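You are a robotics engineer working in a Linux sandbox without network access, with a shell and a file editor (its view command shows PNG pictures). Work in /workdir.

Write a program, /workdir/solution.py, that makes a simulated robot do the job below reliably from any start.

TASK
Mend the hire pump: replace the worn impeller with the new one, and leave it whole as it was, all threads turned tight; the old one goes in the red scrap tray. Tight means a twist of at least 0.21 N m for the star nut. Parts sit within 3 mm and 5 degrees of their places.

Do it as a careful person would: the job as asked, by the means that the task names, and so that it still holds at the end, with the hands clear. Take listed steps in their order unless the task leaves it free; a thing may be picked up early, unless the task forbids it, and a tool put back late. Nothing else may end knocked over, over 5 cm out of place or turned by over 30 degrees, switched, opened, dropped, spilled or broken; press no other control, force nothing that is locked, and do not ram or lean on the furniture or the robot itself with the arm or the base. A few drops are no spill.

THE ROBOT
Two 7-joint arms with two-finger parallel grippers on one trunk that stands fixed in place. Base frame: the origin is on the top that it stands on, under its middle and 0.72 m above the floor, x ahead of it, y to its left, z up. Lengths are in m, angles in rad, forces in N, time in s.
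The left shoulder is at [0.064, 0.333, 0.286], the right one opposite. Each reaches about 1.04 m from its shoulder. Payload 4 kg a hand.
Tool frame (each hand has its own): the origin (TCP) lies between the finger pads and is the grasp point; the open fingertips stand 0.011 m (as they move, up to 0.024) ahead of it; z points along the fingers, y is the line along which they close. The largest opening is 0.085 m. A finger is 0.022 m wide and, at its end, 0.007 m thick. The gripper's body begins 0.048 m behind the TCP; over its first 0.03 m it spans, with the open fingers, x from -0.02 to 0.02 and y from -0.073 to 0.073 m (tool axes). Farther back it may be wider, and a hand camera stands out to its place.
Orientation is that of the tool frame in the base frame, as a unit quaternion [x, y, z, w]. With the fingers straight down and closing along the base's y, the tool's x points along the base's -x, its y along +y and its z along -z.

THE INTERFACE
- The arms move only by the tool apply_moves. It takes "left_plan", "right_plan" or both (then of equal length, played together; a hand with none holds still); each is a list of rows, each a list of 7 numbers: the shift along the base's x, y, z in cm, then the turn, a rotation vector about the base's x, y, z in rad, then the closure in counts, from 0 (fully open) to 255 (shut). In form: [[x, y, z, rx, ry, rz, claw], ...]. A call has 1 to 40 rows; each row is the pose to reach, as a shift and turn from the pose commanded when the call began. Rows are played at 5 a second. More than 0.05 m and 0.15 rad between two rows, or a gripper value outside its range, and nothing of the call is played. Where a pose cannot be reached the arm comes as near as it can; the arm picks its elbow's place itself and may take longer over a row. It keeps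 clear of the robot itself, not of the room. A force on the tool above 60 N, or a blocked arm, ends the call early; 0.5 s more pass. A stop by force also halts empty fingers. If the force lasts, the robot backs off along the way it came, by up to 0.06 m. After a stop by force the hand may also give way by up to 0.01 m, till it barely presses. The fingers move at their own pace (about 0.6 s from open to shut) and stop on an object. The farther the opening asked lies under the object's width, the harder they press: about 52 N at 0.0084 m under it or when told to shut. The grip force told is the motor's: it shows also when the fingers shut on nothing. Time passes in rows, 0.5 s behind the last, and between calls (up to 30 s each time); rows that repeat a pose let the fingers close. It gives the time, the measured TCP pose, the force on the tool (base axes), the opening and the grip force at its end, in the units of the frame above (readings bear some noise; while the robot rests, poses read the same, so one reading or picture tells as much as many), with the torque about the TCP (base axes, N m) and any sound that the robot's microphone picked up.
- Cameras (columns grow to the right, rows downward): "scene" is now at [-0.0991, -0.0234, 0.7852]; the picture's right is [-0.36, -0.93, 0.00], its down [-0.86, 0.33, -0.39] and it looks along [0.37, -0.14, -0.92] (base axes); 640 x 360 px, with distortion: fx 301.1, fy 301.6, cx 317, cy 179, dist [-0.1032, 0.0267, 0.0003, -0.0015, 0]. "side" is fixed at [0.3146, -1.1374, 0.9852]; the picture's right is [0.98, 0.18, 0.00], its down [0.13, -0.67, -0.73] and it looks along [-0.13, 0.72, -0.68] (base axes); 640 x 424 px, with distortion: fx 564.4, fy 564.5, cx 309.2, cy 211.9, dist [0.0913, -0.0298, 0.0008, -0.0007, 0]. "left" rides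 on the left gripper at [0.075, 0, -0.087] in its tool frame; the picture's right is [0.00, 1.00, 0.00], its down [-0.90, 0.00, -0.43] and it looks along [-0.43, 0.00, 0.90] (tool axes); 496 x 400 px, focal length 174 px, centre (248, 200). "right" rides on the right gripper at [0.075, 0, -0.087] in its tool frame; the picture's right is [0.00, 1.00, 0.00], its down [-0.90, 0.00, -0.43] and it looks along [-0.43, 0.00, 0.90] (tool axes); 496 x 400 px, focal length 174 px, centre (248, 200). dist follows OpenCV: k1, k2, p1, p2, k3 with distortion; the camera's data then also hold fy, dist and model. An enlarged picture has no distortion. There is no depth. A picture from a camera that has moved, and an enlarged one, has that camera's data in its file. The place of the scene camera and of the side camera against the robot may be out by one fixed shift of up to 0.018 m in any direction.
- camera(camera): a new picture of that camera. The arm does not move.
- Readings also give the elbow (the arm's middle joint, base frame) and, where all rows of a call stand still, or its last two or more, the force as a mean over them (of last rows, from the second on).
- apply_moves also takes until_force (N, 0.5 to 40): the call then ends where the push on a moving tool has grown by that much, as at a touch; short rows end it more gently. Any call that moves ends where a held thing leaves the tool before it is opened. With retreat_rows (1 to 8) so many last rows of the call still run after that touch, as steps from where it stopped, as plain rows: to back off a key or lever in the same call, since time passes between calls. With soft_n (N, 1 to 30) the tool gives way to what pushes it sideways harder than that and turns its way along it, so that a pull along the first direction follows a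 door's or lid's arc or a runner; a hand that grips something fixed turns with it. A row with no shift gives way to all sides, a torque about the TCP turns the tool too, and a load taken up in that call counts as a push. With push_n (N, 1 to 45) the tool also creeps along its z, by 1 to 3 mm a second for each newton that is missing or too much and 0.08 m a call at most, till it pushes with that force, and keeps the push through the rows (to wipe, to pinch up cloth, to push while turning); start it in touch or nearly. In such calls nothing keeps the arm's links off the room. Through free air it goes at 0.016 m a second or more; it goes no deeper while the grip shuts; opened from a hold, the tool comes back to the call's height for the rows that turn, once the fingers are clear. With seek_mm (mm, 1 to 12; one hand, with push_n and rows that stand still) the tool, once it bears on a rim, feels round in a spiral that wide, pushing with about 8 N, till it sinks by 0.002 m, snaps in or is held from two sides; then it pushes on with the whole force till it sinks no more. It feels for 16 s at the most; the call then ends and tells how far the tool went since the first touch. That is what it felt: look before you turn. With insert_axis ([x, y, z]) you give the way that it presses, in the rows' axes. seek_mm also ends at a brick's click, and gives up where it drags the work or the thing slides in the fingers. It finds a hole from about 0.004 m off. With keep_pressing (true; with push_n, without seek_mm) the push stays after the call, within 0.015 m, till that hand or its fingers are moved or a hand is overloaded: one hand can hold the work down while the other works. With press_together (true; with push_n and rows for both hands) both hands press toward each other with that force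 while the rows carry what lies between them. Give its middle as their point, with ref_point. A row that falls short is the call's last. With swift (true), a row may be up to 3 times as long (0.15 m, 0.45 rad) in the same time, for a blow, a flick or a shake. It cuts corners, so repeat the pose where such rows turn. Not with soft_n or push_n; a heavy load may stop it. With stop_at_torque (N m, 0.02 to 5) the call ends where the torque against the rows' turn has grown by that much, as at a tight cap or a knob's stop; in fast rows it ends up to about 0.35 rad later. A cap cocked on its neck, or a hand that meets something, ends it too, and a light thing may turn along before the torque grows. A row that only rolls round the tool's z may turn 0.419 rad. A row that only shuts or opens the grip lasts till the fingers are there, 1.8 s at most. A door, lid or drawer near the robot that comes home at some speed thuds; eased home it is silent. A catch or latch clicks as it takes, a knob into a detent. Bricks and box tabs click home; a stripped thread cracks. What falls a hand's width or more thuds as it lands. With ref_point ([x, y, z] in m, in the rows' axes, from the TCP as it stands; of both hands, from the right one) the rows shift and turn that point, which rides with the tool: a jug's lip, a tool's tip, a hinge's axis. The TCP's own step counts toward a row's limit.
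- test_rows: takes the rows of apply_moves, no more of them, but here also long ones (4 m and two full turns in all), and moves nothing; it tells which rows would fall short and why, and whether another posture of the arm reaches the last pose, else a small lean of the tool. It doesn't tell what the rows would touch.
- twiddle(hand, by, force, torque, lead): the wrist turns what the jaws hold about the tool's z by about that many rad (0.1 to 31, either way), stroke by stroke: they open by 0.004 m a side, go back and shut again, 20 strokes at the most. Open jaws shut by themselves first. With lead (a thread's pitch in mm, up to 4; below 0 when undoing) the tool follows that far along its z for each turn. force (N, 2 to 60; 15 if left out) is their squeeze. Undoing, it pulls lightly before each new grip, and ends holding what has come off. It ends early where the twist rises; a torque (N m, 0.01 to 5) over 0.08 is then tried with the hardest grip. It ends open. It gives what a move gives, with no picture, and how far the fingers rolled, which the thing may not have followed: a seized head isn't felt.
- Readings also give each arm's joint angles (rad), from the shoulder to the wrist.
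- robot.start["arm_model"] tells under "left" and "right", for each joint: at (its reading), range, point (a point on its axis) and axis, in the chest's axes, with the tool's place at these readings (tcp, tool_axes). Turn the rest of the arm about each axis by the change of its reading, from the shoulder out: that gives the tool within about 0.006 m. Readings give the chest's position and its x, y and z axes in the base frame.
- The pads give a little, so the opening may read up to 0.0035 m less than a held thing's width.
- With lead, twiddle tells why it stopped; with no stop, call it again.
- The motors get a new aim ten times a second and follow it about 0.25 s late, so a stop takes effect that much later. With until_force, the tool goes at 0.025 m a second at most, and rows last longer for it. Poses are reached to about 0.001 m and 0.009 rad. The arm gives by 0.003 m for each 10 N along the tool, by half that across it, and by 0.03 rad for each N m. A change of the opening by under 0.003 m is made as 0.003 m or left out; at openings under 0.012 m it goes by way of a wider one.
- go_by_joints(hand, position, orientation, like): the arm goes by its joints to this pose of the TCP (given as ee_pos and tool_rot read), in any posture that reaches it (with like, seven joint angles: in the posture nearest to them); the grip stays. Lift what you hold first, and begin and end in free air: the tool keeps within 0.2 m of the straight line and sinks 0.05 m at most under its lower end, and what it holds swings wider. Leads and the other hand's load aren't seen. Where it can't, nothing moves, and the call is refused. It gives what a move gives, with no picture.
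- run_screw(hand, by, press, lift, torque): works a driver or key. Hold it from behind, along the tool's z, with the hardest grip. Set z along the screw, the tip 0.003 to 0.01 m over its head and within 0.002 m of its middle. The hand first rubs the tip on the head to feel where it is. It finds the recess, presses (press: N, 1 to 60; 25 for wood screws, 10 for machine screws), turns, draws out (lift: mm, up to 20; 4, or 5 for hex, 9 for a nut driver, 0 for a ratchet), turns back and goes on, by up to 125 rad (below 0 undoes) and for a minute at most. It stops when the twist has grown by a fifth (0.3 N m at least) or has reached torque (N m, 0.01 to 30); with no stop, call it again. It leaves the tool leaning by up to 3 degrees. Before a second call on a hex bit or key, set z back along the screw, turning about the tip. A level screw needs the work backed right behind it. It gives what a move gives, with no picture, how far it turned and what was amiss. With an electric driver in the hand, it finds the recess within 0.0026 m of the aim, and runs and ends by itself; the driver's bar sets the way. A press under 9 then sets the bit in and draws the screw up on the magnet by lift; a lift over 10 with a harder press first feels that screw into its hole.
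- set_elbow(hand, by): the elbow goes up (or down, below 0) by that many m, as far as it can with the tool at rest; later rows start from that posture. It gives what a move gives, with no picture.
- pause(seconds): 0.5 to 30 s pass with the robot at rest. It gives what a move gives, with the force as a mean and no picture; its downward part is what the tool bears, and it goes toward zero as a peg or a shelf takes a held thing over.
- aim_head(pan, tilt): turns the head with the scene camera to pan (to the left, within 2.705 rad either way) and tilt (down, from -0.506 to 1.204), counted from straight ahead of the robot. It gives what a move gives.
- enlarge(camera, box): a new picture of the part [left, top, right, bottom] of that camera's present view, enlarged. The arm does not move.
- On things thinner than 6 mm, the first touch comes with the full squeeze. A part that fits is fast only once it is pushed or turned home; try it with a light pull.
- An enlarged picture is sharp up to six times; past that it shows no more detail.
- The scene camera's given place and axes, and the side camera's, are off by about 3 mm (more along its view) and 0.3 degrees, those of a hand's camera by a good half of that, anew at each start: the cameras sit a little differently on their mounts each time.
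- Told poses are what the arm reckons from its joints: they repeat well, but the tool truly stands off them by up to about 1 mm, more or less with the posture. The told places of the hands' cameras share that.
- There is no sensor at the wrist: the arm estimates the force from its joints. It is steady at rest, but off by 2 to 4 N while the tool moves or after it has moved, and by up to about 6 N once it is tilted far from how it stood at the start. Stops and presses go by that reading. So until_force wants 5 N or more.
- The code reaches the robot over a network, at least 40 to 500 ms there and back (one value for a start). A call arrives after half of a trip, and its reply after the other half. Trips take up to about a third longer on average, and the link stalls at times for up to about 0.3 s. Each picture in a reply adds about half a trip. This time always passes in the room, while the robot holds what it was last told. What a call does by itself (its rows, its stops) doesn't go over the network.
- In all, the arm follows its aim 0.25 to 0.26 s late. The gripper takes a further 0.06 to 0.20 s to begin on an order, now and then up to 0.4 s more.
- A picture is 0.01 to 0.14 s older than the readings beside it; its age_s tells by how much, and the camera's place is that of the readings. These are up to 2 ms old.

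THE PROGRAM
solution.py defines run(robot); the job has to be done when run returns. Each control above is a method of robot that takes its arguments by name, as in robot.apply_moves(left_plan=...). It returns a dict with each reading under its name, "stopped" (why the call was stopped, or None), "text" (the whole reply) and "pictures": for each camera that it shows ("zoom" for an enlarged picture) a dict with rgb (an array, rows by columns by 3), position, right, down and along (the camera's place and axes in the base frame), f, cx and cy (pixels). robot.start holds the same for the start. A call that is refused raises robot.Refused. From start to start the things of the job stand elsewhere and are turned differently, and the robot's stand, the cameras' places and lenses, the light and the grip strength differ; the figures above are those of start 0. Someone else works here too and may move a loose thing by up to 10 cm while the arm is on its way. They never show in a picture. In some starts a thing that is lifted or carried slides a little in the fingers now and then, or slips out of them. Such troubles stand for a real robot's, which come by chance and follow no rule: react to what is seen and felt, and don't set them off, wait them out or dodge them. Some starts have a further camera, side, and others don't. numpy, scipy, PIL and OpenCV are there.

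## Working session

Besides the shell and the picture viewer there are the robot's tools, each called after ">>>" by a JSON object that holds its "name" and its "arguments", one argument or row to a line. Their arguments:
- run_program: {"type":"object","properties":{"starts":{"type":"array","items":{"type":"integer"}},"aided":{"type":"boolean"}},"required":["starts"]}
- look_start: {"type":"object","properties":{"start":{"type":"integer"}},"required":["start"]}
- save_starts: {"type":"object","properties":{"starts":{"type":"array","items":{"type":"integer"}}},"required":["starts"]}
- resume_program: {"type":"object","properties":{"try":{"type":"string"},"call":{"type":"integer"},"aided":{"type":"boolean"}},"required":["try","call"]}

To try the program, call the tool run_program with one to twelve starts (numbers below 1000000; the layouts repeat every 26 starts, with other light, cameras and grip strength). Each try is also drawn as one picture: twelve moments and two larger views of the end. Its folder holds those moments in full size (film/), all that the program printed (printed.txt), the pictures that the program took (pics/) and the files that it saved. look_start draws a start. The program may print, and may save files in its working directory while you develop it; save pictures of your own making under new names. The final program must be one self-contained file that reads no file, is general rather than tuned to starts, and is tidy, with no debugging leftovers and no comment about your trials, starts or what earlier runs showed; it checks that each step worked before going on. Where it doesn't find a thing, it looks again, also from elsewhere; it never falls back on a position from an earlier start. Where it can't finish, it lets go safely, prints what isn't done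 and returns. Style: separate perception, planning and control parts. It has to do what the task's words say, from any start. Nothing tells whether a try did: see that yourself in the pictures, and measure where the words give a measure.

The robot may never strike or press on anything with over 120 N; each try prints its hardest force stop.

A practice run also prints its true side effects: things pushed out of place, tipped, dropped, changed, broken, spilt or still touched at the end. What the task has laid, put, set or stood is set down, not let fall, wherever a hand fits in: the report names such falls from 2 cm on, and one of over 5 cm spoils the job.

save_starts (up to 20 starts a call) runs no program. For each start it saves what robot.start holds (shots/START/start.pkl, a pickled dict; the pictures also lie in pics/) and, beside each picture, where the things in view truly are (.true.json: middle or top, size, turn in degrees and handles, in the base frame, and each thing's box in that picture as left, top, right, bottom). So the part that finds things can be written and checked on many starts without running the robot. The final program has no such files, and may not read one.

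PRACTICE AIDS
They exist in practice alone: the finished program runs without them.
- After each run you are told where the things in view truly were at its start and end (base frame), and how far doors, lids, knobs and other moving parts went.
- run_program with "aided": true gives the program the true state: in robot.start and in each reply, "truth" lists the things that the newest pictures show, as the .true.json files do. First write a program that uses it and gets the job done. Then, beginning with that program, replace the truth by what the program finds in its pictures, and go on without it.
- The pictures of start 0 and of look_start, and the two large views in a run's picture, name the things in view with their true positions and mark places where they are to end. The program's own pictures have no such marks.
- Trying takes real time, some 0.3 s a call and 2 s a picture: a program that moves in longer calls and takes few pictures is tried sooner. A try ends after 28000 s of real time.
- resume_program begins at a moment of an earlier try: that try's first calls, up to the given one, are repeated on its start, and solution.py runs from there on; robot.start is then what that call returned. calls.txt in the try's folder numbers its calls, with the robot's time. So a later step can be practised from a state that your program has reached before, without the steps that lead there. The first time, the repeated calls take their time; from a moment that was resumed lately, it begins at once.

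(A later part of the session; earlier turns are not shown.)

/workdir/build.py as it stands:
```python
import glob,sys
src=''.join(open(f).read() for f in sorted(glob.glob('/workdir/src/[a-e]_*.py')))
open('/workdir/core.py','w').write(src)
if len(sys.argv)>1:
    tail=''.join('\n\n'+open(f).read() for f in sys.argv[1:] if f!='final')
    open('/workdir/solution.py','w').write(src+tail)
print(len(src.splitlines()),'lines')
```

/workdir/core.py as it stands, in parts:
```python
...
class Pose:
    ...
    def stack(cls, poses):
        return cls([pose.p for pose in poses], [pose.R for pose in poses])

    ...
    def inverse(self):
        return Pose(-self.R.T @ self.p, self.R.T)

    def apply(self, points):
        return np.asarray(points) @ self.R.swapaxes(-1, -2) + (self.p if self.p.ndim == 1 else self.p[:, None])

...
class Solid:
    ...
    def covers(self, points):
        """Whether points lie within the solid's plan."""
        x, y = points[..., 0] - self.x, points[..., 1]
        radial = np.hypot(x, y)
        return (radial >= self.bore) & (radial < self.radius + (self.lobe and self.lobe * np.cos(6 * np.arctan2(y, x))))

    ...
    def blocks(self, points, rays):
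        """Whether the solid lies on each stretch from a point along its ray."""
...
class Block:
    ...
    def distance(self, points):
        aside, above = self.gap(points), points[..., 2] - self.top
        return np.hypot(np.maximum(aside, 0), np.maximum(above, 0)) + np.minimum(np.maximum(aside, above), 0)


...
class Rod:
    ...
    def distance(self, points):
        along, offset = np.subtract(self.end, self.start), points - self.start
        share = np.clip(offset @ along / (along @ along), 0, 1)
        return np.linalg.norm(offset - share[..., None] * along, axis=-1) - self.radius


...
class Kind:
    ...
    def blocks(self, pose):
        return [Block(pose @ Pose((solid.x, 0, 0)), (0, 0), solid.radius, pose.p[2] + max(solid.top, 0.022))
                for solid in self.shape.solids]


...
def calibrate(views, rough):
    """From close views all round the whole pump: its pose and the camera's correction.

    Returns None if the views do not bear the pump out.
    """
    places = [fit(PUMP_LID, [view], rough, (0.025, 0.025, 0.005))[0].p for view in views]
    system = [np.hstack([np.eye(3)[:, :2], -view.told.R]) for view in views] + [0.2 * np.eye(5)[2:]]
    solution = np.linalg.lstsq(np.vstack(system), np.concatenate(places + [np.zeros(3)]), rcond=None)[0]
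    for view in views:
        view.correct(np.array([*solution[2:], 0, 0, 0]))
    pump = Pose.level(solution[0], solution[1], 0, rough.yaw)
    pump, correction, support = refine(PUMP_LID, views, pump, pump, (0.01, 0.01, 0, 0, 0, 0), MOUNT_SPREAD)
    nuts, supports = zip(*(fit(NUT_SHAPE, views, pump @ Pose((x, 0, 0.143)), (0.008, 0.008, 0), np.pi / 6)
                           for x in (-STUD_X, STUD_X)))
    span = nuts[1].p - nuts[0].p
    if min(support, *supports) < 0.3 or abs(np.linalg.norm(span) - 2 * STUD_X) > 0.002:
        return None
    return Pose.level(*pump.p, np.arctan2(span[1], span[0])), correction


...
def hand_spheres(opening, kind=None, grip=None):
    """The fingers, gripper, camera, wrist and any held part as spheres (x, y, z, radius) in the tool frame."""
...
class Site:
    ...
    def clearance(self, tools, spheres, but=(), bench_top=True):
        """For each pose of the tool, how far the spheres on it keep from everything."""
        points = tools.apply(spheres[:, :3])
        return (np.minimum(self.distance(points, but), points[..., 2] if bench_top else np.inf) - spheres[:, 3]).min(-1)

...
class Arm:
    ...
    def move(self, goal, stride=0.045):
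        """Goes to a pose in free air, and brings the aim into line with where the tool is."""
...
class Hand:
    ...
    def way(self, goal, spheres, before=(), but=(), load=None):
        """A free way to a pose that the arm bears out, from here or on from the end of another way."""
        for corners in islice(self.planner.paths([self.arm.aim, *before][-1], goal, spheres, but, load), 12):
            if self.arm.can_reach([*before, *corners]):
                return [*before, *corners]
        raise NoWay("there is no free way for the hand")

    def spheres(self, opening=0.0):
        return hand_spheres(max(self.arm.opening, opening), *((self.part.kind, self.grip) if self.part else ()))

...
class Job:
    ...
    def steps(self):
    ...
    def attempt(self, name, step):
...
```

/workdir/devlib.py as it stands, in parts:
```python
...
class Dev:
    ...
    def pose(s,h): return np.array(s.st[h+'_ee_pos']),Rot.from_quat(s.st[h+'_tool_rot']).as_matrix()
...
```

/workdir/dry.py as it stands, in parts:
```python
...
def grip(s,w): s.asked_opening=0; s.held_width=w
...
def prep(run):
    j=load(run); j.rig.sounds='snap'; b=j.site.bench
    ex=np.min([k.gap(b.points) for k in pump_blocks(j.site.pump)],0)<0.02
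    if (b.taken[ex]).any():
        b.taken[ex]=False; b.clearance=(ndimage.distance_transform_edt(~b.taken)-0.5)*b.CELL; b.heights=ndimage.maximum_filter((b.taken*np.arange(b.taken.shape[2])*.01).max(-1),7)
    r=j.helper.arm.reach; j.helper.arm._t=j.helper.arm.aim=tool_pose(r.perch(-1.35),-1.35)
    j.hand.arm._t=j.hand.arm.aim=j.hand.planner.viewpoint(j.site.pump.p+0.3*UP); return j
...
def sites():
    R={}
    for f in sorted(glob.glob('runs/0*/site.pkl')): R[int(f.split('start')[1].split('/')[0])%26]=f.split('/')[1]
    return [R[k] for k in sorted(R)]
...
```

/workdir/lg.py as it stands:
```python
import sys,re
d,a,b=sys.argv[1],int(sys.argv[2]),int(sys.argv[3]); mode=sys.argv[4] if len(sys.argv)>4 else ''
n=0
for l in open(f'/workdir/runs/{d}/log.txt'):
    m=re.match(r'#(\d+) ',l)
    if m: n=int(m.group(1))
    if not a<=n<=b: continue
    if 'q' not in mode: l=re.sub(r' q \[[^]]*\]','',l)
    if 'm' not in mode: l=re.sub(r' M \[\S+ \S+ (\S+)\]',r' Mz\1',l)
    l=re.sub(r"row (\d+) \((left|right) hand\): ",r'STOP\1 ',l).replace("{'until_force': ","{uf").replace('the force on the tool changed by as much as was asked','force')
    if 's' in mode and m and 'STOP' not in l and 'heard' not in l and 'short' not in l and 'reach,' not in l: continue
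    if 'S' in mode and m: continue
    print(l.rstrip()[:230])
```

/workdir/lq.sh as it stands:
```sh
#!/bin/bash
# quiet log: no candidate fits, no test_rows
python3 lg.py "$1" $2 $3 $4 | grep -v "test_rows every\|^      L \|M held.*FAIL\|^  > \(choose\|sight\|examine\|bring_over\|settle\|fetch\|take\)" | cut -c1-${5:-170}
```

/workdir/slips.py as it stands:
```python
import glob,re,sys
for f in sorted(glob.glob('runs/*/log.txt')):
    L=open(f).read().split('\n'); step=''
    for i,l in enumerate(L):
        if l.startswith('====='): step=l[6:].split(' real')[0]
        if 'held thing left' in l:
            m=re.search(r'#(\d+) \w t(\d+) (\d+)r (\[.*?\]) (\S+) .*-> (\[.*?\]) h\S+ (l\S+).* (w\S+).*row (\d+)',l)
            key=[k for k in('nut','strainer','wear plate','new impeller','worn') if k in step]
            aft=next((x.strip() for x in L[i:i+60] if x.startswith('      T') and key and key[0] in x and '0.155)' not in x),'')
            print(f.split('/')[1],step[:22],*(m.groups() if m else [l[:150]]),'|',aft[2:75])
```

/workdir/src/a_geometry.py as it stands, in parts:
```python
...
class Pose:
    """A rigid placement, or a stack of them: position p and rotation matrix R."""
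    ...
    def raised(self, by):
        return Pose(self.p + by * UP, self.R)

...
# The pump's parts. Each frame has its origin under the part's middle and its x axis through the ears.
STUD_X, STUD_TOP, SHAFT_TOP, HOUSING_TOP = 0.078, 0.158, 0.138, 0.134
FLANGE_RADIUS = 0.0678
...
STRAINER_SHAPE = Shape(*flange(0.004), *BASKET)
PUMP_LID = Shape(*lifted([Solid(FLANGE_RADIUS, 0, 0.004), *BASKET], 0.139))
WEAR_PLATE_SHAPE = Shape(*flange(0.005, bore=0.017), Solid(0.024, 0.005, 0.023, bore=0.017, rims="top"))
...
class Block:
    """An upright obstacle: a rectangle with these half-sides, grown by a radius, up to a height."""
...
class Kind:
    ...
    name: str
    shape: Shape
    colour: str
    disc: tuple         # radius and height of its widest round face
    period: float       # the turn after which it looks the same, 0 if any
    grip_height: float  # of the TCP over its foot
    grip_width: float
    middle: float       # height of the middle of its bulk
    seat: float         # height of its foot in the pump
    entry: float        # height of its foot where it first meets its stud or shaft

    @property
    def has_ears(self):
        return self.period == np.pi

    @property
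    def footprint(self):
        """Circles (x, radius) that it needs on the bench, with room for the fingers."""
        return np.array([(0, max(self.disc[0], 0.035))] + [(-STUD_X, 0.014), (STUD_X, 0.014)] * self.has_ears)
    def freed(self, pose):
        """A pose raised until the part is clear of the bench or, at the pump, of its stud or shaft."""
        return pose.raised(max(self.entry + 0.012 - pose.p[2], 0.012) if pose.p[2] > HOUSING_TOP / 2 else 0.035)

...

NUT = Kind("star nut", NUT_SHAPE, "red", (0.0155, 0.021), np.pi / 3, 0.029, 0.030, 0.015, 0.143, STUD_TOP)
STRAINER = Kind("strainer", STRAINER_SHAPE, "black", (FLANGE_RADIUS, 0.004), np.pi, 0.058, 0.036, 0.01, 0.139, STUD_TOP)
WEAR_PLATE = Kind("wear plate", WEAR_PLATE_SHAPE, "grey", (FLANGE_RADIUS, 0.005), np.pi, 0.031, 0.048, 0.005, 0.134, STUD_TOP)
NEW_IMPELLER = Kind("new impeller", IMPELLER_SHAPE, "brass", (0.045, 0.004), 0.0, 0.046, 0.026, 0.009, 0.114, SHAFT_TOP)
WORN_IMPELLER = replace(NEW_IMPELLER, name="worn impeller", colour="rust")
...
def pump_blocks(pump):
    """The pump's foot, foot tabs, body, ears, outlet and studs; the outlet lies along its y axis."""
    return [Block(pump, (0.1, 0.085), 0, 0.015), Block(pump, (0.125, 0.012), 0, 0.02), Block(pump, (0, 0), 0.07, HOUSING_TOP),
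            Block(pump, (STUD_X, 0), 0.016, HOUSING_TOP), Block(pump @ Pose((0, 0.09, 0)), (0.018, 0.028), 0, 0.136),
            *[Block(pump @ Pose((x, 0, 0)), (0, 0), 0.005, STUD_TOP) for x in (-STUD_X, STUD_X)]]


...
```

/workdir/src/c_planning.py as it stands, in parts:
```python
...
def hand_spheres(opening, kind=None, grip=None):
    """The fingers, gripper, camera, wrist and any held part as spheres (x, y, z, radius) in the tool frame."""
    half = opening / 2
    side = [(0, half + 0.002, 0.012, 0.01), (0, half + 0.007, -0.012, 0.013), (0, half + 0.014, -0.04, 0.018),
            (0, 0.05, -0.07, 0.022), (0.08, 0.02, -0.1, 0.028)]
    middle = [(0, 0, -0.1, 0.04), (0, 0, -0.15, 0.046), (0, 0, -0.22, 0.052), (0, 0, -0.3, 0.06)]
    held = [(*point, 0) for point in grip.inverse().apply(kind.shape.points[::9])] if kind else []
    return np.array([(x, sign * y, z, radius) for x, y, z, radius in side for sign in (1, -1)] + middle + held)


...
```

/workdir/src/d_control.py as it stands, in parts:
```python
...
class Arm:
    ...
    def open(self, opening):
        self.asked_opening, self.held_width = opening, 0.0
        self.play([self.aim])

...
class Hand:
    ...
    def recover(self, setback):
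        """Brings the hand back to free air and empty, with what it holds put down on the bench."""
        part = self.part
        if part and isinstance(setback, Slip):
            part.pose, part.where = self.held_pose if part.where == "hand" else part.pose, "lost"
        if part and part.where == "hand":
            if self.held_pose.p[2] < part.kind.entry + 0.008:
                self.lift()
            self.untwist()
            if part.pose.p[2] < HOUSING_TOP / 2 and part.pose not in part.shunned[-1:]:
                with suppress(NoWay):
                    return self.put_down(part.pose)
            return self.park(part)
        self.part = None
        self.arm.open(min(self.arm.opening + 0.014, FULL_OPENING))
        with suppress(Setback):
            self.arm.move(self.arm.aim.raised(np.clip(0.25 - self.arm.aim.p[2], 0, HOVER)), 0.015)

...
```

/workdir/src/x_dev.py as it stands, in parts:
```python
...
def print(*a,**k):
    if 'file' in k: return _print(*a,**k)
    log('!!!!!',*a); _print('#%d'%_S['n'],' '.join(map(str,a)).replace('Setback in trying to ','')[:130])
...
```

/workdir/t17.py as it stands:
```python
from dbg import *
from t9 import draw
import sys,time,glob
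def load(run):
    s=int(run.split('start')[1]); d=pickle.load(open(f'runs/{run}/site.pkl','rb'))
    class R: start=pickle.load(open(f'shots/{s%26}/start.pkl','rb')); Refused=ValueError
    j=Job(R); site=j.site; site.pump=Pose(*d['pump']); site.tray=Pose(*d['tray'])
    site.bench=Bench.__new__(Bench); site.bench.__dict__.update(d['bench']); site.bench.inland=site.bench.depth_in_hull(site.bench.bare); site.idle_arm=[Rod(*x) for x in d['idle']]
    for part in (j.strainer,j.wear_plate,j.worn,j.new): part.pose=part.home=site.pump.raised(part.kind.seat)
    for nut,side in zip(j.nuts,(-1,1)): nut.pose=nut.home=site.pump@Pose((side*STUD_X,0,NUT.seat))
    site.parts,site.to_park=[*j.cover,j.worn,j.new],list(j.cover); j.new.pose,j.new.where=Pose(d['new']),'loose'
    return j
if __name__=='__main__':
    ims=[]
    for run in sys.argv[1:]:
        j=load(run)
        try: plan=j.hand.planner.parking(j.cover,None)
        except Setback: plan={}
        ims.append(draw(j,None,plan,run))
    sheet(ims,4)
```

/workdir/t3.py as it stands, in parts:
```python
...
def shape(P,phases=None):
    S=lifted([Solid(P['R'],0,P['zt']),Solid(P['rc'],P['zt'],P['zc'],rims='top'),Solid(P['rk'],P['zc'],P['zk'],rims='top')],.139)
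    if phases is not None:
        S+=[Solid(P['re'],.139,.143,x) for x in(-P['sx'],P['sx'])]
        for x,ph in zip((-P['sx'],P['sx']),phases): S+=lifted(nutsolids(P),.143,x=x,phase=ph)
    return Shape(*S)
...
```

```bash
cd /workdir && for r in 029_start19 029_start4; do n=$(grep -n "!!!!!" runs/$r/log.txt | head -1 | cut -d: -f1); sed -n "$((n-26)),$((n+1))p" runs/$r/log.txt | grep -v "every row" | sed 's/ q \[[^]]*\]//' | cut -c1-220; echo; done; python3 slips.py | tail -20 | cut -c1-200
```

```text
  < settle 0.2
  > release (190.0 10.0 0.0 y60.0 t0.0) loose
#252 l t452 1r [0.0 0.0 0.0] 0.00 70  -> [190.7 8.7 31.5] h-30.2 l5.1 F [-1.6 1.3 2.9] M [-0.19 -0.40 -0.19] w61.4  
#253 l t454 5r [0.0 0.0 60.0] 0.00 70  -> [190.8 9.2 91.2] h-30.2 l5.1 F [-0.7 -0.8 -1.6] M [-0.02 -0.17 -0.12] w61.4  
  > sight wear plate
#254 enlarge [138, 89, 356, 265]
      T wear plate (0.19, 0.009, 0.012) 60.0 0 [0.0, 0.023]
      M seen wear plate d(-1.4 -1.0 0.0 y0.2 t0.0) sup 0.65 col 1.00 ok
  < sight ('(188.6 9.0 0.0 y60.2 t0.0)', 'loose')
===== put the worn impeller in the scrap tray real 552
  > take worn impeller 
  > choose worn impeller 
  < choose ('(416.6 -7.4 114.0 y-135.1 t0.0)', 'lean -0.10', '(587.9 -162.7 4.0 y-135.0 t0.0)')
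#259 l t457 5r [123.1 -50.2 129.7] 0.21 112  -> [314.2 -41.1 220.7] h-17.7 l5.1 F [-3.2 -1.1 0.1] M [0.12 -0.54 -0.12] w47.7  
#260 l t459 6r [-0.0 -0.0 0.1] -0.68 112  -> [314.2 -41.4 220.8] h-57.2 l5.7 F [-3.1 0.2 2.5] M [0.10 -0.45 -0.10] w47.7  
#261 l t460 3r [101.3 35.0 0.1] 0.21 112  -> [416.0 -6.6 220.9] h-45.3 l5.4 F [-4.4 -0.4 0.3] M [-0.04 -0.78 0.14] w47.7  
#262 l t461 1r [-0.2 0.1 -30.0] 0.00 112  -> [415.6 -6.7 191.1] h-44.9 l5.8 F [-3.0 0.9 0.2] M [-0.16 -0.56 -0.05] w47.7  
#263 l t463 7r [0.0 0.0 -30.0] 0.00 112 {'until_force': 10} -> [415.0 -6.2 160.6] h-44.9 l5.8 F [-2.6 0.4 1.4] M [-0.04 -0.59 -0.15] w47.7  
#264 l t465 1r [0.0 0.0 0.0] 0.00 255  -> [415.9 -5.6 161.0] h-44.9 l5.8 F [-2.0 2.0 -0.2] M [-0.04 -0.70 -0.10] w25.9  
#265 l t468 13r [0.0 0.0 36.0] 0.00 255  -> [414.4 -6.5 197.1] h-44.9 l5.8 F [-1.5 -0.2 -2.8] M [0.13 -0.36 -0.05] w25.9  ['heard: pop']
#267 l t470 8r [171.6 -155.2 -16.0] 0.00 255  -> [554.6 -131.9 183.4] h-44.9 l5.8 F [-4.0 -0.7 1.8] M [0.04 -0.71 -0.05] w0.0 row 7 (left hand): the held thing left the tool; the commanded pose is now  ['heard: thud']
!!!!! Setback in trying to put the worn impeller in the scrap tray: it slipped out of the fingers
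  > recover it slipped out of the fingers

  > release (100.0 160.0 0.0 y30.0 t0.0) loose
#269 l t480 1r [0.0 0.0 0.0] 0.00 70  -> [102.6 155.1 33.8] h-59.7 l18.0 F [-0.1 1.4 1.6] M [-0.07 -0.11 0.01] w62.4  
#270 l t482 5r [0.0 0.0 60.0] 0.00 70  -> [103.3 154.7 93.6] h-59.6 l17.9 F [-1.6 1.0 -1.6] M [0.16 -0.17 -0.06] w62.4  
  > sight wear plate
#271 enlarge [134, 67, 360, 249]
      T wear plate (0.1, 0.16, 0.012) 30.0 0 [0.0, 0.023]
      M seen wear plate d(0.3 -0.2 0.0 y0.0 t0.0) sup 0.55 col 1.00 ok
  < sight ('(100.3 159.8 0.0 y30.0 t0.0)', 'loose')
===== put the worn impeller in the scrap tray real 603
  > take worn impeller 
  > choose worn impeller 
  < choose ('(190.0 -199.7 114.0 y-165.0 t0.0)', 'lean -0.30', '(202.0 -429.7 4.0 y180.0 t0.0)')
#276 l t486 2r [0.0 0.0 60.0] 0.00 112  -> [103.5 155.1 153.3] h-59.6 l17.8 F [-2.1 1.6 0.2] M [-0.11 -0.29 -0.06] w48.4  
#277 l t488 9r [85.4 -349.7 68.9] -0.00 112  -> [188.5 -194.6 221.6] h-59.9 l17.9 F [-3.7 3.2 0.5] M [-0.34 -0.51 -0.12] w48.4  
#278 l t490 5r [0.1 -0.1 0.3] -0.26 112  -> [188.9 -194.3 222.9] h-75.1 l17.2 F [-1.1 1.5 0.0] M [-0.27 -0.28 -0.08] w48.4  
#279 l t491 1r [-0.1 -0.2 -30.1] 0.00 112  -> [188.8 -194.9 192.7] h-75.0 l17.0 F [0.2 2.6 -0.5] M [-0.54 -0.14 -0.13] w48.4  
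#280 l t493 7r [0.0 0.0 -30.1] 0.00 112 {'until_force': 10} -> [188.8 -195.1 161.9] h-75.1 l17.0 F [-0.9 0.6 -1.0] M [-0.20 -0.24 -0.12] w48.4  
#281 l t495 1r [0.0 0.0 0.0] 0.00 255  -> [188.3 -195.4 162.3] h-75.2 l17.4 F [0.4 1.3 0.8] M [-0.38 -0.16 0.00] w25.5  
#282 l t498 13r [0.0 0.0 36.2] 0.00 255  -> [188.7 -195.0 199.2] h-75.1 l17.2 F [1.3 2.4 -2.1] M [-0.50 0.05 -0.21] w25.5  ['heard: pop']
#284 l t500 2r [0.0 0.0 0.0] -0.21 255  -> [188.5 -195.1 199.4] h-87.0 l17.2 F [0.6 -1.1 -5.3] M [-0.10 -0.07 -0.02] w25.5  
#285 l t502 8r [13.4 -229.7 -16.5] -0.05 255  -> [200.1 -381.0 184.6] h-89.3 l17.3 F [2.0 1.8 -0.3] M [-0.24 0.10 -0.15] w0.0 row 7 (left hand): the held thing left the tool; the commanded pose is now  
!!!!! Setback in trying to put the worn impeller in the scrap tray: it slipped out of the fingers
  > recover it slipped out of the fingers

024_start8 take off the wear plat 246 468 12 [-195.1 283.0 -24.9] -0.79 [326.2 132.6 222.2] l17.4 w29.6 6 | wear plate (0.37, 0.198, 0.015) -117.0 171 [-0.014, 0.044]
024_start8 fit the new impeller 303 556 5 [0.0 0.0 140.0] 0.00 [284.1 158.0 221.2] l0.3 w0.0 5 | new impeller (0.282, 0.162, 0.018) 90.0 0 [0.0, 0.036]
025_start9 take off the star nut 118 193 15 [389.0 155.6 0.1] -1.62 [470.3 153.6 64.2] l0.2 w0.0 10 | star nut (0.407, 0.129, 0.012) -72.0 0 [0.0, 0.024]
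026_start23 take off the star nut 253 427 14 [0.0 0.0 -41.0] 0.00 [402.5 179.7 63.1] l0.5 w0.0 1 | star nut (0.412, 0.18, 0.013) -96.0 50 [-0.009, 0.036]
026_start23 screw 423 656 9 [0.0 0.0 250.0] 0.00 [518.3 197.1 309.4] l55.5 w0.0 9 | 
026_start23 screw 622 888 14 [0.0 0.0 -41.2] 0.00 [280.4 -1.8 67.0] l0.1 w0.0 1 | 
029_start13 refit the wear plate 420 632 14 [287.9 -130.8 34.6] 1.83 [409.1 -0.0 201.5] l11.5 w0.0 14 | wear plate (0.161, 0.102, 0.014) -47.0 175 [-0.007, 0.034]
029_start14 put the worn impeller  273 437 8 [171.2 -155.2 -16.0] -0.00 [574.6 -148.8 181.7] l5.6 w0.0 8 | worn impeller (0.641, -0.058, 0.018) -176.0 0 [0.0, 0.036]
029_start14 fit the new impeller 332 498 7 [142.2 -147.3 0.1] -0.03 [417.9 -7.1 195.7] l0.2 w0.0 7 | new impeller (0.383, 0.023, 0.153) -142.0 146 [0.108, 0.198]
029_start16 put the worn impeller  297 534 8 [171.2 -155.4 -16.2] -0.00 [567.1 -142.3 182.3] l5.6 w0.0 8 | worn impeller (0.577, -0.069, 0.04) -83.0 34 [-0.01, 0.089]
029_start16 put the worn impeller  334 588 9 [-173.3 148.2 75.2] -0.02 [455.1 -39.2 212.7] l25.9 w0.0 8 | worn impeller (0.418, -0.115, 0.028) -141.0 137 [-0.027, 0.083]
029_start19 put the worn impeller  267 470 8 [171.6 -155.2 -16.0] 0.00 [554.6 -131.9 183.4] l5.8 w0.0 7 | worn impeller (0.591, -0.032, 0.022) -6.0 147 [-0.026, 0.071]
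029_start20 put the worn impeller  268 545 8 [171.2 -155.3 -15.6] -0.00 [550.7 -126.0 184.3] l5.5 w0.0 7 | worn impeller (0.452, -0.218, 0.019) 48.0 175 [-0.005, 0.043]
029_start21 put the worn impeller  268 553 8 [171.3 -155.3 -15.6] -0.00 [565.0 -140.5 182.0] l5.6 w0.0 8 | worn impeller (0.535, -0.088, 0.022) -149.0 147 [-0.026, 0.071]
029_start22 put the worn impeller  268 535 8 [171.3 -155.3 -16.0] 0.00 [553.5 -130.9 183.4] l5.7 w0.0 7 | worn impeller (1.503, -0.474, -0.678) 13.0 99 [-0.741, -0.614]
029_start23 take off the wear plat 285 481 13 [0.0 0.0 36.3] 0.00 [110.6 -100.4 184.0] l0.2 w0.0 7 | wear plate (0.11, -0.101, 0.146) -90.0 0 [0.134, 0.157]
029_start23 fit the new impeller 362 597 14 [-59.2 178.7 0.0] -1.80 [111.2 -103.8 197.8] l5.6 w0.0 14 | new impeller (0.379, -0.275, 0.018) -144.0 0 [0.0, 0.036]
029_start24 put the worn impeller  269 455 8 [171.1 -155.2 -15.8] -0.00 [548.7 -126.3 184.4] l5.3 w0.0 7 | worn impeller (0.579, -0.076, 0.035) -121.0 25 [-0.006, 0.076]
029_start4 put the worn impeller  285 502 8 [13.4 -229.7 -16.5] -0.05 [200.1 -381.0 184.6] l17.3 w0.0 7 | worn impeller (0.241, -0.267, 0.038) 155.0 127 [-0.017, 0.093]
029_start5 put the worn impeller  285 503 8 [13.4 -233.8 -16.5] -0.05 [198.5 -365.0 186.5] l16.9 w0.0 6 | worn impeller (0.33, -0.505, 0.018) -175.0 0 [0.0, 0.036]
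```

```bash
cd /workdir && ./lq.sh 029_start16 222 246 "" 210 | head -60
```

```text
#222 l t414 7r [0.3 -0.0 0.1] 0.85 82  -> [437.2 83.8 259.3] h54.8 l17.2 F [0.3 -1.0 -0.4] Mz-0.18 w58.3
#223 l t416 2r [-17.2 -86.9 0.1] -0.17 82  -> [420.0 -2.1 260.1] h44.9 l16.9 F [0.8 0.5 -0.7] Mz-0.09 w58.3
#224 l t416 1r [-0.1 -0.2 -30.2] 0.00 82  -> [420.1 -2.6 229.2] h45.1 l17.2 F [0.0 -1.0 0.6] Mz-0.01 w58.3
#225 l t418 6r [0.0 0.0 -29.9] 0.00 82 {uf10} -> [420.0 -3.1 199.9] h45.1 l17.1 F [-0.1 -1.2 0.0] Mz-0.15 w58.3
#226 l t420 1r [0.0 0.0 0.0] 0.00 255  -> [420.1 -3.1 200.0] h45.0 l17.2 F [-1.1 -0.7 -1.4] Mz-0.18 w38.2
#227 l t423 11r [0.0 0.0 30.5] 0.00 255  -> [419.9 -2.7 230.1] h44.9 l17.1 F [0.4 -0.8 -2.9] Mz-0.29 w38.2
  > put_down (90.0 170.0 0.0 y30.0 t0.0)
#229 l t427 14r [-327.4 168.2 5.5] -1.83 255  -> [92.5 166.0 235.5] h-60.0 l17.4 F [0.3 -3.1 -0.1] Mz-0.20 w38.2
#230 l t429 5r [-0.0 -0.1 -140.0] -0.00 255  -> [92.5 165.9 95.3] h-59.7 l17.3 F [-0.6 0.0 0.3] Mz-0.07 w38.2
#231 enlarge [120, 80, 373, 284]
      T strainer (0.09, 0.169, 0.059) 30.0 0 [0.035, 0.083]
      T new impeller (0.202, 0.193, 0.018) -118.0 0 [0.0, 0.036]
      M held strainer d(0.5 2.2 -0.2 y-0.1 t0.5) sup 0.72 col 1.00 ok
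#232 l t431 1r [-0.4 1.6 0.3] 0.00 255  -> [91.7 167.0 95.4] h-59.7 l17.3 F [1.0 -0.4 -0.3] Mz-0.14 w38.2
  < bring_over (89.8 169.4 34.7 y30.2 t0.4)
#233 l t433 14r [0.0 0.0 -40.9] 0.00 255 {uf6} -> [91.9 166.6 78.1] h-60.0 l17.8 F [-0.4 0.3 -1.3] Mz-0.19 w38.2 STOP8 force; t
#234 l t434 8r [0.0 0.0 -23.4] 0.00 255 {uf8} -> [91.5 166.0 77.1] h-60.0 l17.7 F [-0.6 -0.5 -0.7] Mz-0.12 w38.2 STOP2 force; t
  < settle 16.4
!!!!! Setback in trying to take off the strainer: something is in the way
  > recover something is in the way
#235 l t438 12r [0.0 0.0 35.0] 0.00 255  -> [92.1 167.0 111.7] h-60.0 l17.8 F [-2.0 -0.7 -1.8] Mz-0.33 w38.2
  > park strainer
  > put_down (220.0 300.0 0.0 y90.0 t0.0)
#237 l t442 8r [131.4 133.3 -16.3] 1.05 255  -> [224.4 300.2 95.6] h0.2 l17.7 F [-0.8 -2.1 0.1] Mz-0.32 w38.2
#238 enlarge [120, 77, 375, 283]
      T strainer (0.22, 0.3, 0.059) 90.0 0 [0.034, 0.084]
      M held strainer d(-0.2 0.5 0.2 y0.1 t0.6) sup 0.71 col 1.00 ok
#239 l t443 1r [-0.2 -0.0 -0.2] -0.00 255  -> [224.5 300.3 95.3] h0.1 l18.3 F [-0.4 -0.3 0.1] Mz-0.19 w38.2
  < bring_over (220.9 299.8 34.8 y90.2 t0.2)
#240 l t446 14r [0.0 0.0 -41.0] 0.00 255 {uf6} -> [224.4 299.9 76.7] h0.0 l18.2 F [-0.8 -0.5 2.1] Mz-0.06 w38.2 STOP9 force; t
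#241 l t447 8r [0.0 0.0 -22.2] 0.00 255 {uf8} -> [224.8 299.7 76.6] h-0.3 l18.0 F [-0.1 -0.1 2.3] Mz-0.07 w38.2 STOP3 force; t
  < settle 16.1
!!!!! Setback in trying to take off the strainer: something is in the way
  > recover something is in the way
#242 l t450 12r [0.0 0.0 35.0] 0.00 255  -> [224.0 299.7 111.3] h-0.3 l18.4 F [-1.6 -0.7 -2.3] Mz-0.17 w38.2
  > park strainer
  > put_down (190.0 30.0 0.0 y150.0 t0.0)
#244 l t452 2r [0.0 0.0 30.0] 0.00 255  -> [224.2 300.0 141.3] h-0.3 l18.4 F [0.0 -0.5 -2.6] Mz-0.22 w38.2
#245 l t455 10r [-32.5 -266.9 -46.0] 1.05 255  -> [191.2 32.7 94.9] h60.0 l18.1 F [0.3 1.3 -1.2] Mz-0.09 w38.2
#246 enlarge [119, 77, 375, 283]
      T strainer (0.189, 0.028, 0.059) 150.0 1 [0.034, 0.084]
      M held strainer d(0.1 0.0 -0.0 y-0.1 t0.1) sup 0.69 col 0.91 ok
```

```bash
cd /workdir && ./lq.sh 029_start13 408 447 "" 200 | grep -v "^      M seen\|enlarge" | head -60; ./lq.sh 029_start23 280 290 "" 200 | grep "^#"
```

```text
  < choose ('(130.2 129.4 0.0 y30.3 t0.0)', 'lean 0.20', '(417.5 -6.5 134.0 y135.0 t0.0)')
#410 l t616 3r [-111.8 -40.8 0.0] -0.24 46  -> [305.1 -47.1 205.1] h-59.1 l0.3 F [1.5 0.8 -0.7] Mz0.00 w70.3  ['stops so far: 1']
#411 l t617 3r [0.2 0.0 0.0] 0.22 46  -> [306.2 -47.1 205.8] h-45.8 l11.6 F [0.1 -0.6 -0.6] Mz-0.08 w70.3  ['stops so far: 1']
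#412 l t619 7r [-174.0 173.6 -112.5] -0.24 46  -> [131.5 126.8 93.0] h-59.7 l11.4 F [-0.7 1.1 0.0] Mz-0.01 w70.3  ['stops so far: 1']
      T new impeller (0.417, -0.007, 0.132) -7.0 0 [0.114, 0.15]
  < sight ('(130.3 129.8 0.0 y30.3 t0.0)', 'loose')
#414 l t620 1r [0.2 0.2 -30.0] 0.00 46  -> [132.0 127.2 62.3] h-59.6 l11.6 F [0.7 0.3 -0.4] Mz-0.03 w70.3  ['stops so far: 1']
#415 l t622 6r [0.0 0.0 -29.8] 0.00 46 {uf10} -> [131.8 127.1 32.8] h-59.5 l11.5 F [-0.5 0.6 0.8] Mz0.07 w70.3  ['stops so far: 1']
#416 l t624 1r [0.0 0.0 0.0] 0.00 255  -> [131.9 126.9 32.8] h-59.5 l11.4 F [-0.8 -1.4 -0.4] Mz-0.11 w48.0  ['stops so far: 1']
#417 l t627 12r [0.0 0.0 35.0] 0.00 255  -> [132.2 126.5 68.3] h-59.5 l11.4 F [-1.3 2.2 -2.9] Mz-0.07 w48.0  ['stops so far: 1']
  > insert (417.5 -6.5 134.0 y135.0 t0.0)
#419 l t628 4r [0.0 0.0 100.0] 0.00 255  -> [131.4 126.5 168.7] h-59.7 l11.4 F [1.5 1.7 -4.1] Mz-0.08 w48.0  ['stops so far: 1']
#420 l t632 14r [287.9 -130.8 34.6] 1.83 255  -> [409.1 -0.0 201.5] h41.2 l11.5 F [0.2 1.7 0.1] Mz-0.03 w0.0 STOP14 the held thing left the tool; the commanded pose is now ['stops so far: 1']
!!!!! Setback in trying to refit the wear plate: it slipped out of the fingers
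  > recover it slipped out of the fingers
#421 l t633 1r [0.0 0.0 0.0] 0.00 213  -> [409.3 0.2 201.6] h41.1 l11.5 F [0.3 0.6 -0.7] Mz0.09 w13.9  ['stops so far: 1']
#422 l t634 4r [0.0 0.0 48.5] 0.00 213  -> [409.0 0.4 250.3] h41.1 l11.3 F [-0.3 1.1 0.8] Mz-0.01 w13.9  ['stops so far: 1']
#424 l t637 10r [-38.9 21.1 34.5] -1.24 0  -> [370.6 21.5 284.3] h-29.8 l0.2 F [0.4 1.6 -1.2] Mz-0.14 w84.8  ['stops so far: 1']
      T wear plate (0.161, 0.102, 0.014) -47.0 175 [-0.007, 0.034]
      T star nut (0.17, 0.157, 0.013) -45.0 5 [-0.001, 0.026]
      T leaflet (0.225, -0.189, 0.133) 141.0 0 [0.0, 0.265]
#427 l t640 8r [-157.4 88.6 0.2] -1.05 0  -> [212.2 110.1 284.7] h-90.1 l0.3 F [1.3 1.5 1.2] Mz-0.15 w84.8  ['stops so far: 1']
#430 l t642 8r [206.8 119.9 0.0] 1.05 0  -> [419.8 230.3 284.1] h-29.9 l0.1 F [0.0 1.9 -0.8] Mz-0.09 w84.8  ['stops so far: 1']
      LOOSE wear plate 3 None 8.2s
  < examine ('[417.5 -6.5 139.0]', '(406.6 -2.1 168.7 y131.2 t0.2)', 'lost')
#433 l t653 6r [-12.9 -232.2 15.4] 0.52 0  -> [407.1 -1.2 299.9] h-0.2 l0.3 F [0.8 -0.8 -0.9] Mz-0.02 w84.8  ['stops so far: 1']
#434 camera
#436 l t658 12r [-164.8 156.8 -149.2] -1.57 0  -> [242.4 154.2 150.9] h-89.7 l0.3 F [1.1 0.8 -1.0] Mz0.05 w84.8  ['stops so far: 1']
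#439 l t665 32r [112.9 226.5 162.8] 4.19 0  -> [355.3 380.5 313.8] h150.0 l0.3 F [1.8 0.2 0.4] Mz-0.06 w84.8  ['stops so far: 1']
#442 l t674 39r [0.5 -563.3 -0.1] -5.24 0  -> [355.5 -182.9 314.1] h-150.1 l0.2 F [-0.2 1.3 0.5] Mz0.03 w84.8  ['stops so far: 1']
      M held wear plate d(8.3 6.1 2.0 y-46.7 t4.8) sup 0.49 col 1.00 ok
      M held wear plate d(0.8 -1.4 -1.9 y54.7 t2.4) sup 0.61 col 1.00 ok
      M held wear plate d(-0.1 -0.7 0.0 y-50.6 t0.8) sup 0.49 col 1.00 ok
      M held wear plate d(-2.1 3.4 -3.8 y22.3 t4.5) sup 0.61 col 1.00 ok
      M held wear plate d(1.0 1.7 0.3 y-63.4 t11.1) sup 0.61 col 1.00 ok
      M held wear plate d(1.4 5.1 -2.6 y83.2 t7.3) sup 0.61 col 1.00 ok
      M held wear plate d(-1.8 5.1 -2.2 y-55.7 t6.3) sup 0.48 col 1.00 ok
      LOOSE wear plate 3 (161.0 102.1 25.0 y-161.4 t175.2) 11.3s
  < examine ('[145.7 99.9 5.0]', '(161.0 102.1 25.0 y-161.4 t175.2)', 'loose')
  > rest
#445 l t692 33r [-227.5 815.0 122.0] 3.97 0  -> [128.2 632.2 435.3] h77.5 l0.2 F [-0.7 0.7 -2.5] Mz-0.01 w84.8  ['stops so far: 1']
!!!!! Setback in trying to refit the wear plate: neither hand can move the wear plate
  > recover neither hand can move the wear plate
#446 r t693 1r [0.0 0.0 0.0] 0.00 52  -> [128.1 -632.8 435.6] h-77.3 l0.3 F [1.7 -2.2 -0.2] Mz0.01 w67.9  ['stops so far: 1']
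#447 r t694 1r [0.0 0.0 0.0] 0.00 52  -> [128.1 -632.8 435.6] h-77.3 l0.3 F [1.7 -2.1 -0.3] Mz0.02 w67.9  ['stops so far: 1']
  > rest
#280 l t468 11r [-307.7 -299.3 102.6] -1.10 46  -> [112.0 -100.3 225.5] h177.6 l0.5 F [1.7 -0.3 -1.0] Mz-0.15 w69.5
#281 l t474 24r [-0.2 -0.0 -0.2] 3.19 46  -> [111.4 -100.0 225.3] h0.2 l0.3 F [0.1 -1.1 0.9] Mz0.12 w69.5
#282 l t475 1r [-0.1 -0.1 -30.1] -0.00 46  -> [110.5 -100.6 195.0] h0.0 l0.2 F [-0.1 0.5 0.4] Mz-0.08 w69.5
#283 l t477 7r [0.0 0.0 -30.0] 0.00 46 {uf10} -> [110.9 -100.9 164.3] h0.0 l0.2 F [-1.0 0.3 1.3] Mz-0.12 w69.5
#284 l t479 1r [0.0 0.0 0.0] 0.00 255  -> [110.9 -100.8 164.7] h0.0 l0.2 F [-0.5 0.7 2.4] Mz-0.01 w47.9
#285 l t481 13r [0.0 0.0 36.3] 0.00 255  -> [110.6 -100.4 184.0] h0.0 l0.2 F [0.3 -0.8 1.7] Mz-0.23 w0.0 STOP7 the held thing left the tool; the commanded pose is now
#286 l t482 1r [0.0 0.0 0.0] 0.00 213  -> [110.5 -100.2 184.0] h0.0 l0.2 F [0.3 -0.8 1.7] Mz-0.22 w13.9
#287 l t484 5r [0.0 0.0 60.0] 0.00 213  -> [110.5 -100.2 244.2] h0.0 l0.3 F [1.2 0.0 1.8] Mz-0.28 w13.9
#289 l t488 16r [27.4 46.8 40.9] -2.09 0  -> [138.0 -52.8 284.9] h-120.2 l0.2 F [1.9 0.6 2.4] Mz-0.23 w84.8
#290 enlarge [127, 16, 384, 223]
```

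```bash
cd /workdir && python3 - <<'E'
p='src/a_geometry.py'; s=open(p).read()
s=s.replace('''    seat: float         # height of its foot in the pump
    entry: float        # height of its foot where it first meets its stud or shaft
''','''    seat: float         # height of its foot in the pump
''')
s=s.replace('''        """A pose raised until the part is clear of the bench or, at the pump, of its stud or shaft."""
        return pose.raised(max(self.entry + 0.012 - pose.p[2], 0.012) if''','''        """A pose raised until the part is clear of the bench or, at the pump, of the studs."""
        return pose.raised(max(STUD_TOP + 0.012 - pose.p[2], 0.012) if''')
s=s.replace(", 0.143, STUD_TOP)",", 0.143)").replace(", 0.139, STUD_TOP)",", 0.139)").replace(", 0.134, STUD_TOP)",", 0.134)").replace(", 0.114, SHAFT_TOP)",", 0.114)")
s=s.replace("STUD_X, STUD_TOP, SHAFT_TOP, HOUSING_TOP = 0.078, 0.158, 0.138, 0.134","STUD_X, STUD_TOP, HOUSING_TOP = 0.078, 0.158, 0.134")
s=s.replace('''    """The pump's foot, foot tabs, body, ears, outlet and studs; the outlet lies along its y axis."""
    return [Block(pump, (0.1, 0.085), 0, 0.015), Block(pump, (0.125, 0.012), 0, 0.02), Block(pump, (0, 0), 0.07, HOUSING_TOP),
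            Block(pump, (STUD_X, 0), 0.016, HOUSING_TOP), Block(pump @ Pose((0, 0.09, 0)), (0.018, 0.028), 0, 0.136),
            *[Block(pump @ Pose((x, 0, 0)), (0, 0), 0.005, STUD_TOP) for x in (-STUD_X, STUD_X)]]
''','''    """The pump's foot, foot tabs, body, ears with their studs, and outlet; the outlet lies along its y axis."""
    return [Block(pump, (0.1, 0.085), 0, 0.015), Block(pump, (0.125, 0.012), 0, 0.02), Block(pump, (0, 0), 0.07, HOUSING_TOP),
            Block(pump, (STUD_X, 0), 0.016, STUD_TOP), Block(pump @ Pose((0, 0.09, 0)), (0.018, 0.028), 0, 0.136)]
''')
open(p,'w').write(s)
p='src/c_planning.py'; s=open(p).read()
s=s.replace("kind.shape.points[::9]","kind.shape.points[::5]")
open(p,'w').write(s)
p='src/d_control.py'; s=open(p).read()
s=s.replace("part.kind.entry + 0.008","STUD_TOP + 0.008")
open(p,'w').write(s)
E
grep -n "entry\|SHAFT_TOP" src/[a-e]_*.py; python3 build.py; python3 slips.py | grep -v "^029.*put the worn" | cut -c1-190
```

```text
1926 lines
021_start0 take off the star nut 205 361 2 [-0.1 0.1 -40.0] -0.00 [40.2 -120.0 63.8] l0.1 w0.0 2 | star nut (0.1, -0.086, 0.012) 156.0 180 [0.0, 0.024]
021_start2 put the worn impeller  248 442 13 [0.0 0.0 36.0] 0.00 [190.5 -195.7 196.3] l17.3 w0.0 13 | worn impeller (0.19, -0.2, 0.133) 90.0 0 [0.115, 0.151]
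022_start0 fit the new impeller 385 548 12 [0.0 0.0 35.0] 0.00 [131.5 164.1 68.5] l17.3 w0.0 7 | new impeller (0.129, 0.168, 0.018) -8.0 0 [0.0, 0.036]
022_start15 fit the new impeller 343 488 7 [0.0 0.0 190.0] 0.00 [211.5 -282.8 250.8] l0.2 w0.0 7 | new impeller (0.227, -0.284, 0.018) 50.0 0 [0.0, 0.036]
022_start18 put the worn impeller  306 497 3 [0.0 0.0 60.0] 0.00 [109.7 -97.1 259.0] l11.4 w0.0 3 | worn impeller (0.11, -0.1, 0.133) -90.0 0 [0.115, 0.151]
022_start18 fit the new impeller 639 919 5 [120.8 41.2 0.2] 0.00 [327.6 -399.7 83.1] l17.1 w0.0 4 | new impeller (0.288, -0.419, 0.018) 149.0 0 [0.0, 0.036]
022_start7 fit the new impeller 378 563 3 [-59.1 -60.6 0.0] -0.26 [252.2 189.3 81.9] l5.7 w0.0 3 | new impeller (0.29, 0.23, 0.018) -121.0 0 [0.0, 0.036]
022_start8 take off the strainer 224 437 11 [0.0 0.0 30.9] 0.00 [419.1 -4.7 230.2] l11.6 w11.2 11 | 
024_start0 screw a star nut tight 530 744 20 [150.3 -1.9 65.0] 2.58 [86.5 -120.7 184.2] l0.4 w0.0 7 | star nut (0.099, -0.279, 0.015) 101.0 90 [-0.004, 0.033]
024_start15 take off the strainer 266 401 2 [0.0 0.0 30.0] 0.00 [108.9 -99.6 257.8] l0.3 w1.6 2 | strainer (0.109, -0.1, 0.163) -90.0 0 [0.139, 0.187]
024_start7 fit the new impeller 295 475 5 [0.0 0.0 140.0] 0.00 [304.7 191.9 186.1] l0.0 w0.0 4 | new impeller (0.296, 0.203, 0.018) -119.0 0 [0.0, 0.036]
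024_start8 take off the wear plat 246 468 12 [-195.1 283.0 -24.9] -0.79 [326.2 132.6 222.2] l17.4 w29.6 6 | wear plate (0.37, 0.198, 0.015) -117.0 171 [-0.014, 0.044]
024_start8 fit the new impeller 303 556 5 [0.0 0.0 140.0] 0.00 [284.1 158.0 221.2] l0.3 w0.0 5 | new impeller (0.282, 0.162, 0.018) 90.0 0 [0.0, 0.036]
025_start9 take off the star nut 118 193 15 [389.0 155.6 0.1] -1.62 [470.3 153.6 64.2] l0.2 w0.0 10 | star nut (0.407, 0.129, 0.012) -72.0 0 [0.0, 0.024]
026_start23 take off the star nut 253 427 14 [0.0 0.0 -41.0] 0.00 [402.5 179.7 63.1] l0.5 w0.0 1 | star nut (0.412, 0.18, 0.013) -96.0 50 [-0.009, 0.036]
026_start23 screw 423 656 9 [0.0 0.0 250.0] 0.00 [518.3 197.1 309.4] l55.5 w0.0 9 | 
026_start23 screw 622 888 14 [0.0 0.0 -41.2] 0.00 [280.4 -1.8 67.0] l0.1 w0.0 1 | 
029_start13 refit the wear plate 420 632 14 [287.9 -130.8 34.6] 1.83 [409.1 -0.0 201.5] l11.5 w0.0 14 | wear plate (0.161, 0.102, 0.014) -47.0 175 [-0.007, 0.034]
029_start14 fit the new impeller 332 498 7 [142.2 -147.3 0.1] -0.03 [417.9 -7.1 195.7] l0.2 w0.0 7 | new impeller (0.383, 0.023, 0.153) -142.0 146 [0.108, 0.198]
029_start23 take off the wear plat 285 481 13 [0.0 0.0 36.3] 0.00 [110.6 -100.4 184.0] l0.2 w0.0 7 | wear plate (0.11, -0.101, 0.146) -90.0 0 [0.134, 0.157]
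029_start23 fit the new impeller 362 597 14 [-59.2 178.7 0.0] -1.80 [111.2 -103.8 197.8] l5.6 w0.0 14 | new impeller (0.379, -0.275, 0.018) -144.0 0 [0.0, 0.036]
```

```bash
cd /workdir && cat > t25.py <<'E'
"""dry run with an independent, dense check of every travelled path"""
from dry import *
def dense(kind):
    g=np.mgrid[-.1:.1:.003,-.1:.1:.003].reshape(2,-1).T; out=[]
    for s in kind.shape.solids:
        p=np.c_[g,np.full(len(g),s.foot)]; out.append(p[s.covers(p)])
    return np.vstack(out+[kind.shape.points])
def whole(run):
    j=prep(run); out=[]; t0=time.time(); core.print=lambda *a:out.append(' '.join(a)[21:]); j.ATTEMPTS=3; res={}
    def travel(s,goal,opening=None):
        corners=s.way(goal,s.spheres(opening or 0.0),load=s.part)
        route=Pose.stack(s.arm.reach.route([s.arm.aim,*corners],0.004,0.03))
        if s.part:
            pts=route.apply(s.grip.inverse().apply(dense(s.part.kind)))
            d=min(np.min([b.distance(pts) for b in j.site.blocks()+j.site.MAST],0).min(),j.site.bench.distance(pts[::3]).min())
            k=s.part.kind.name[:6]; res[k]=min(res.get(k,1),d); res['z'+k]=max(res.get('z'+k,0),pts[...,2].min(1).max())
        res['hand']=min(res.get('hand',1),j.site.clearance(route,hand_spheres(max(s.arm.opening,opening or 0))).min())
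        if opening is not None: s.arm.asked_opening=opening
        for c in corners: s.arm.move(c)
    H.travel=travel
    for name,step in j.steps()[2:]:
        if not j.attempt(name,step): out.append('FAILED '+name); break
    return run,round(time.time()-t0),' '.join('%s %.0f'%(k,v*1000) for k,v in sorted(res.items())),out
if __name__=='__main__':
    from multiprocessing import Pool
    for r in Pool(2).imap(whole,sys.argv[1:] or sites()): print(*r,flush=True)
E
timeout 570 python3 t25.py
```

```text
024_start0 15 hand 9 new im 12 star n 7 strain 12 wear p 12 worn i 8 znew im 170 zstar n 200 zstrain 170 zwear p 175 zworn i 170 []
024_start1 16 hand 8 new im 12 star n 9 strain 12 wear p 5 worn i 8 znew im 175 zstar n 175 zstrain 170 zwear p 170 zworn i 170 []
024_start2 14 hand 9 new im 12 star n 7 strain 12 wear p 12 worn i 8 znew im 175 zstar n 200 zstrain 170 zwear p 175 zworn i 170 []
025_start3 13 hand 11 new im 12 star n 3 strain 12 wear p 12 worn i 8 znew im 170 zstar n 170 zstrain 175 zwear p 170 zworn i 170 []
029_start4 15 hand 11 new im 12 star n 9 strain 5 wear p 2 worn i 8 znew im 170 zstar n 175 zstrain 200 zwear p 170 zworn i 170 []
029_start5 15 hand 9 new im 0 star n 7 strain 12 wear p 12 worn i 8 znew im 170 zstar n 200 zstrain 170 zwear p 175 zworn i 170 []
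021_start6 15 hand 9 new im 12 star n 7 strain 12 wear p 12 worn i 8 znew im 170 zstar n 225 zstrain 170 zwear p 175 zworn i 170 []
024_start7 14 hand 12 new im 12 star n 4 strain 12 wear p 12 worn i 2 znew im 170 zstar n 170 zstrain 175 zwear p 170 zworn i 200 []
024_start8 15 hand 11 new im 12 star n 8 strain 12 wear p 12 worn i 3 znew im 170 zstar n 200 zstrain 170 zwear p 170 zworn i 200 []
025_start9 16 hand 11 new im 12 star n 9 strain 12 wear p 12 worn i 8 znew im 170 zstar n 170 zstrain 170 zwear p 170 zworn i 170 []
026_start10 17 hand 12 new im 12 star n 2 strain 12 wear p 12 worn i 8 znew im 175 zstar n 170 zstrain 175 zwear p 175 zworn i 170 []
029_start11 13 hand 10 new im 12 star n 8 strain 12 wear p 12 worn i 2 znew im 175 zstar n 200 zstrain 170 zwear p 175 zworn i 200 []
024_start12 15 hand 16 new im 12 star n 9 strain 12 wear p 12 worn i 11 znew im 175 zstar n 200 zstrain 170 zwear p 175 zworn i 200 []
029_start13 14 hand 9 new im 12 star n 3 strain 12 wear p 12 worn i 3 znew im 170 zstar n 170 zstrain 170 zwear p 170 zworn i 200 []
029_start14 21 hand 9 new im 12 star n 4 strain 12 wear p 12 worn i 2 znew im 170 zstar n 200 zstrain 170 zwear p 170 zworn i 200 []
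024_start15 20 hand 7 new im 12 star n 9 strain 12 wear p 12 worn i 8 znew im 175 zstar n 170 zstrain 170 zwear p 170 zworn i 170 []
029_start16 17 hand 7 new im 12 star n 8 strain 12 wear p 12 worn i 2 znew im 175 zstar n 200 zstrain 175 zwear p 175 zworn i 200 []
024_start17 27 hand 8 new im 12 star n 3 strain 12 wear p 0 worn i 8 znew im 170 zstar n 200 zstrain 175 zwear p 285 zworn i 170 []
024_start18 24 hand 16 new im 12 star n 9 strain 12 wear p 12 worn i 8 znew im 175 zstar n 170 zstrain 170 zwear p 175 zworn i 170 []
029_start19 19 hand 9 new im 12 star n 4 strain 12 wear p 12 worn i 2 znew im 170 zstar n 170 zstrain 170 zwear p 175 zworn i 200 []
029_start20 15 hand 12 new im 12 star n 4 strain 12 wear p 12 worn i 2 znew im 170 zstar n 170 zstrain 170 zwear p 175 zworn i 200 []
029_start21 19 hand 11 new im 12 star n 9 strain 12 wear p 12 worn i 2 znew im 170 zstar n 170 zstrain 200 zwear p 175 zworn i 200 []
029_start22 18 hand 8 new im 12 star n 3 strain 12 wear p 12 worn i 2 znew im 175 zstar n 200 zstrain 200 zwear p 175 zworn i 200 []
029_start23 22 hand 15 new im 12 star n 9 strain 12 wear p 12 worn i 3 znew im 175 zstar n 170 zstrain 170 zwear p 170 zworn i 200 []
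029_start24 17 hand 10 new im 12 star n 9 strain 12 wear p 12 worn i 2 znew im 170 zstar n 170 zstrain 170 zwear p 175 zworn i 200 []
024_start25 19 hand 7 new im 6 star n 4 strain 12 wear p 12 worn i 8 znew im 170 zstar n 200 zstrain 170 zwear p 175 zworn i 170 []
```

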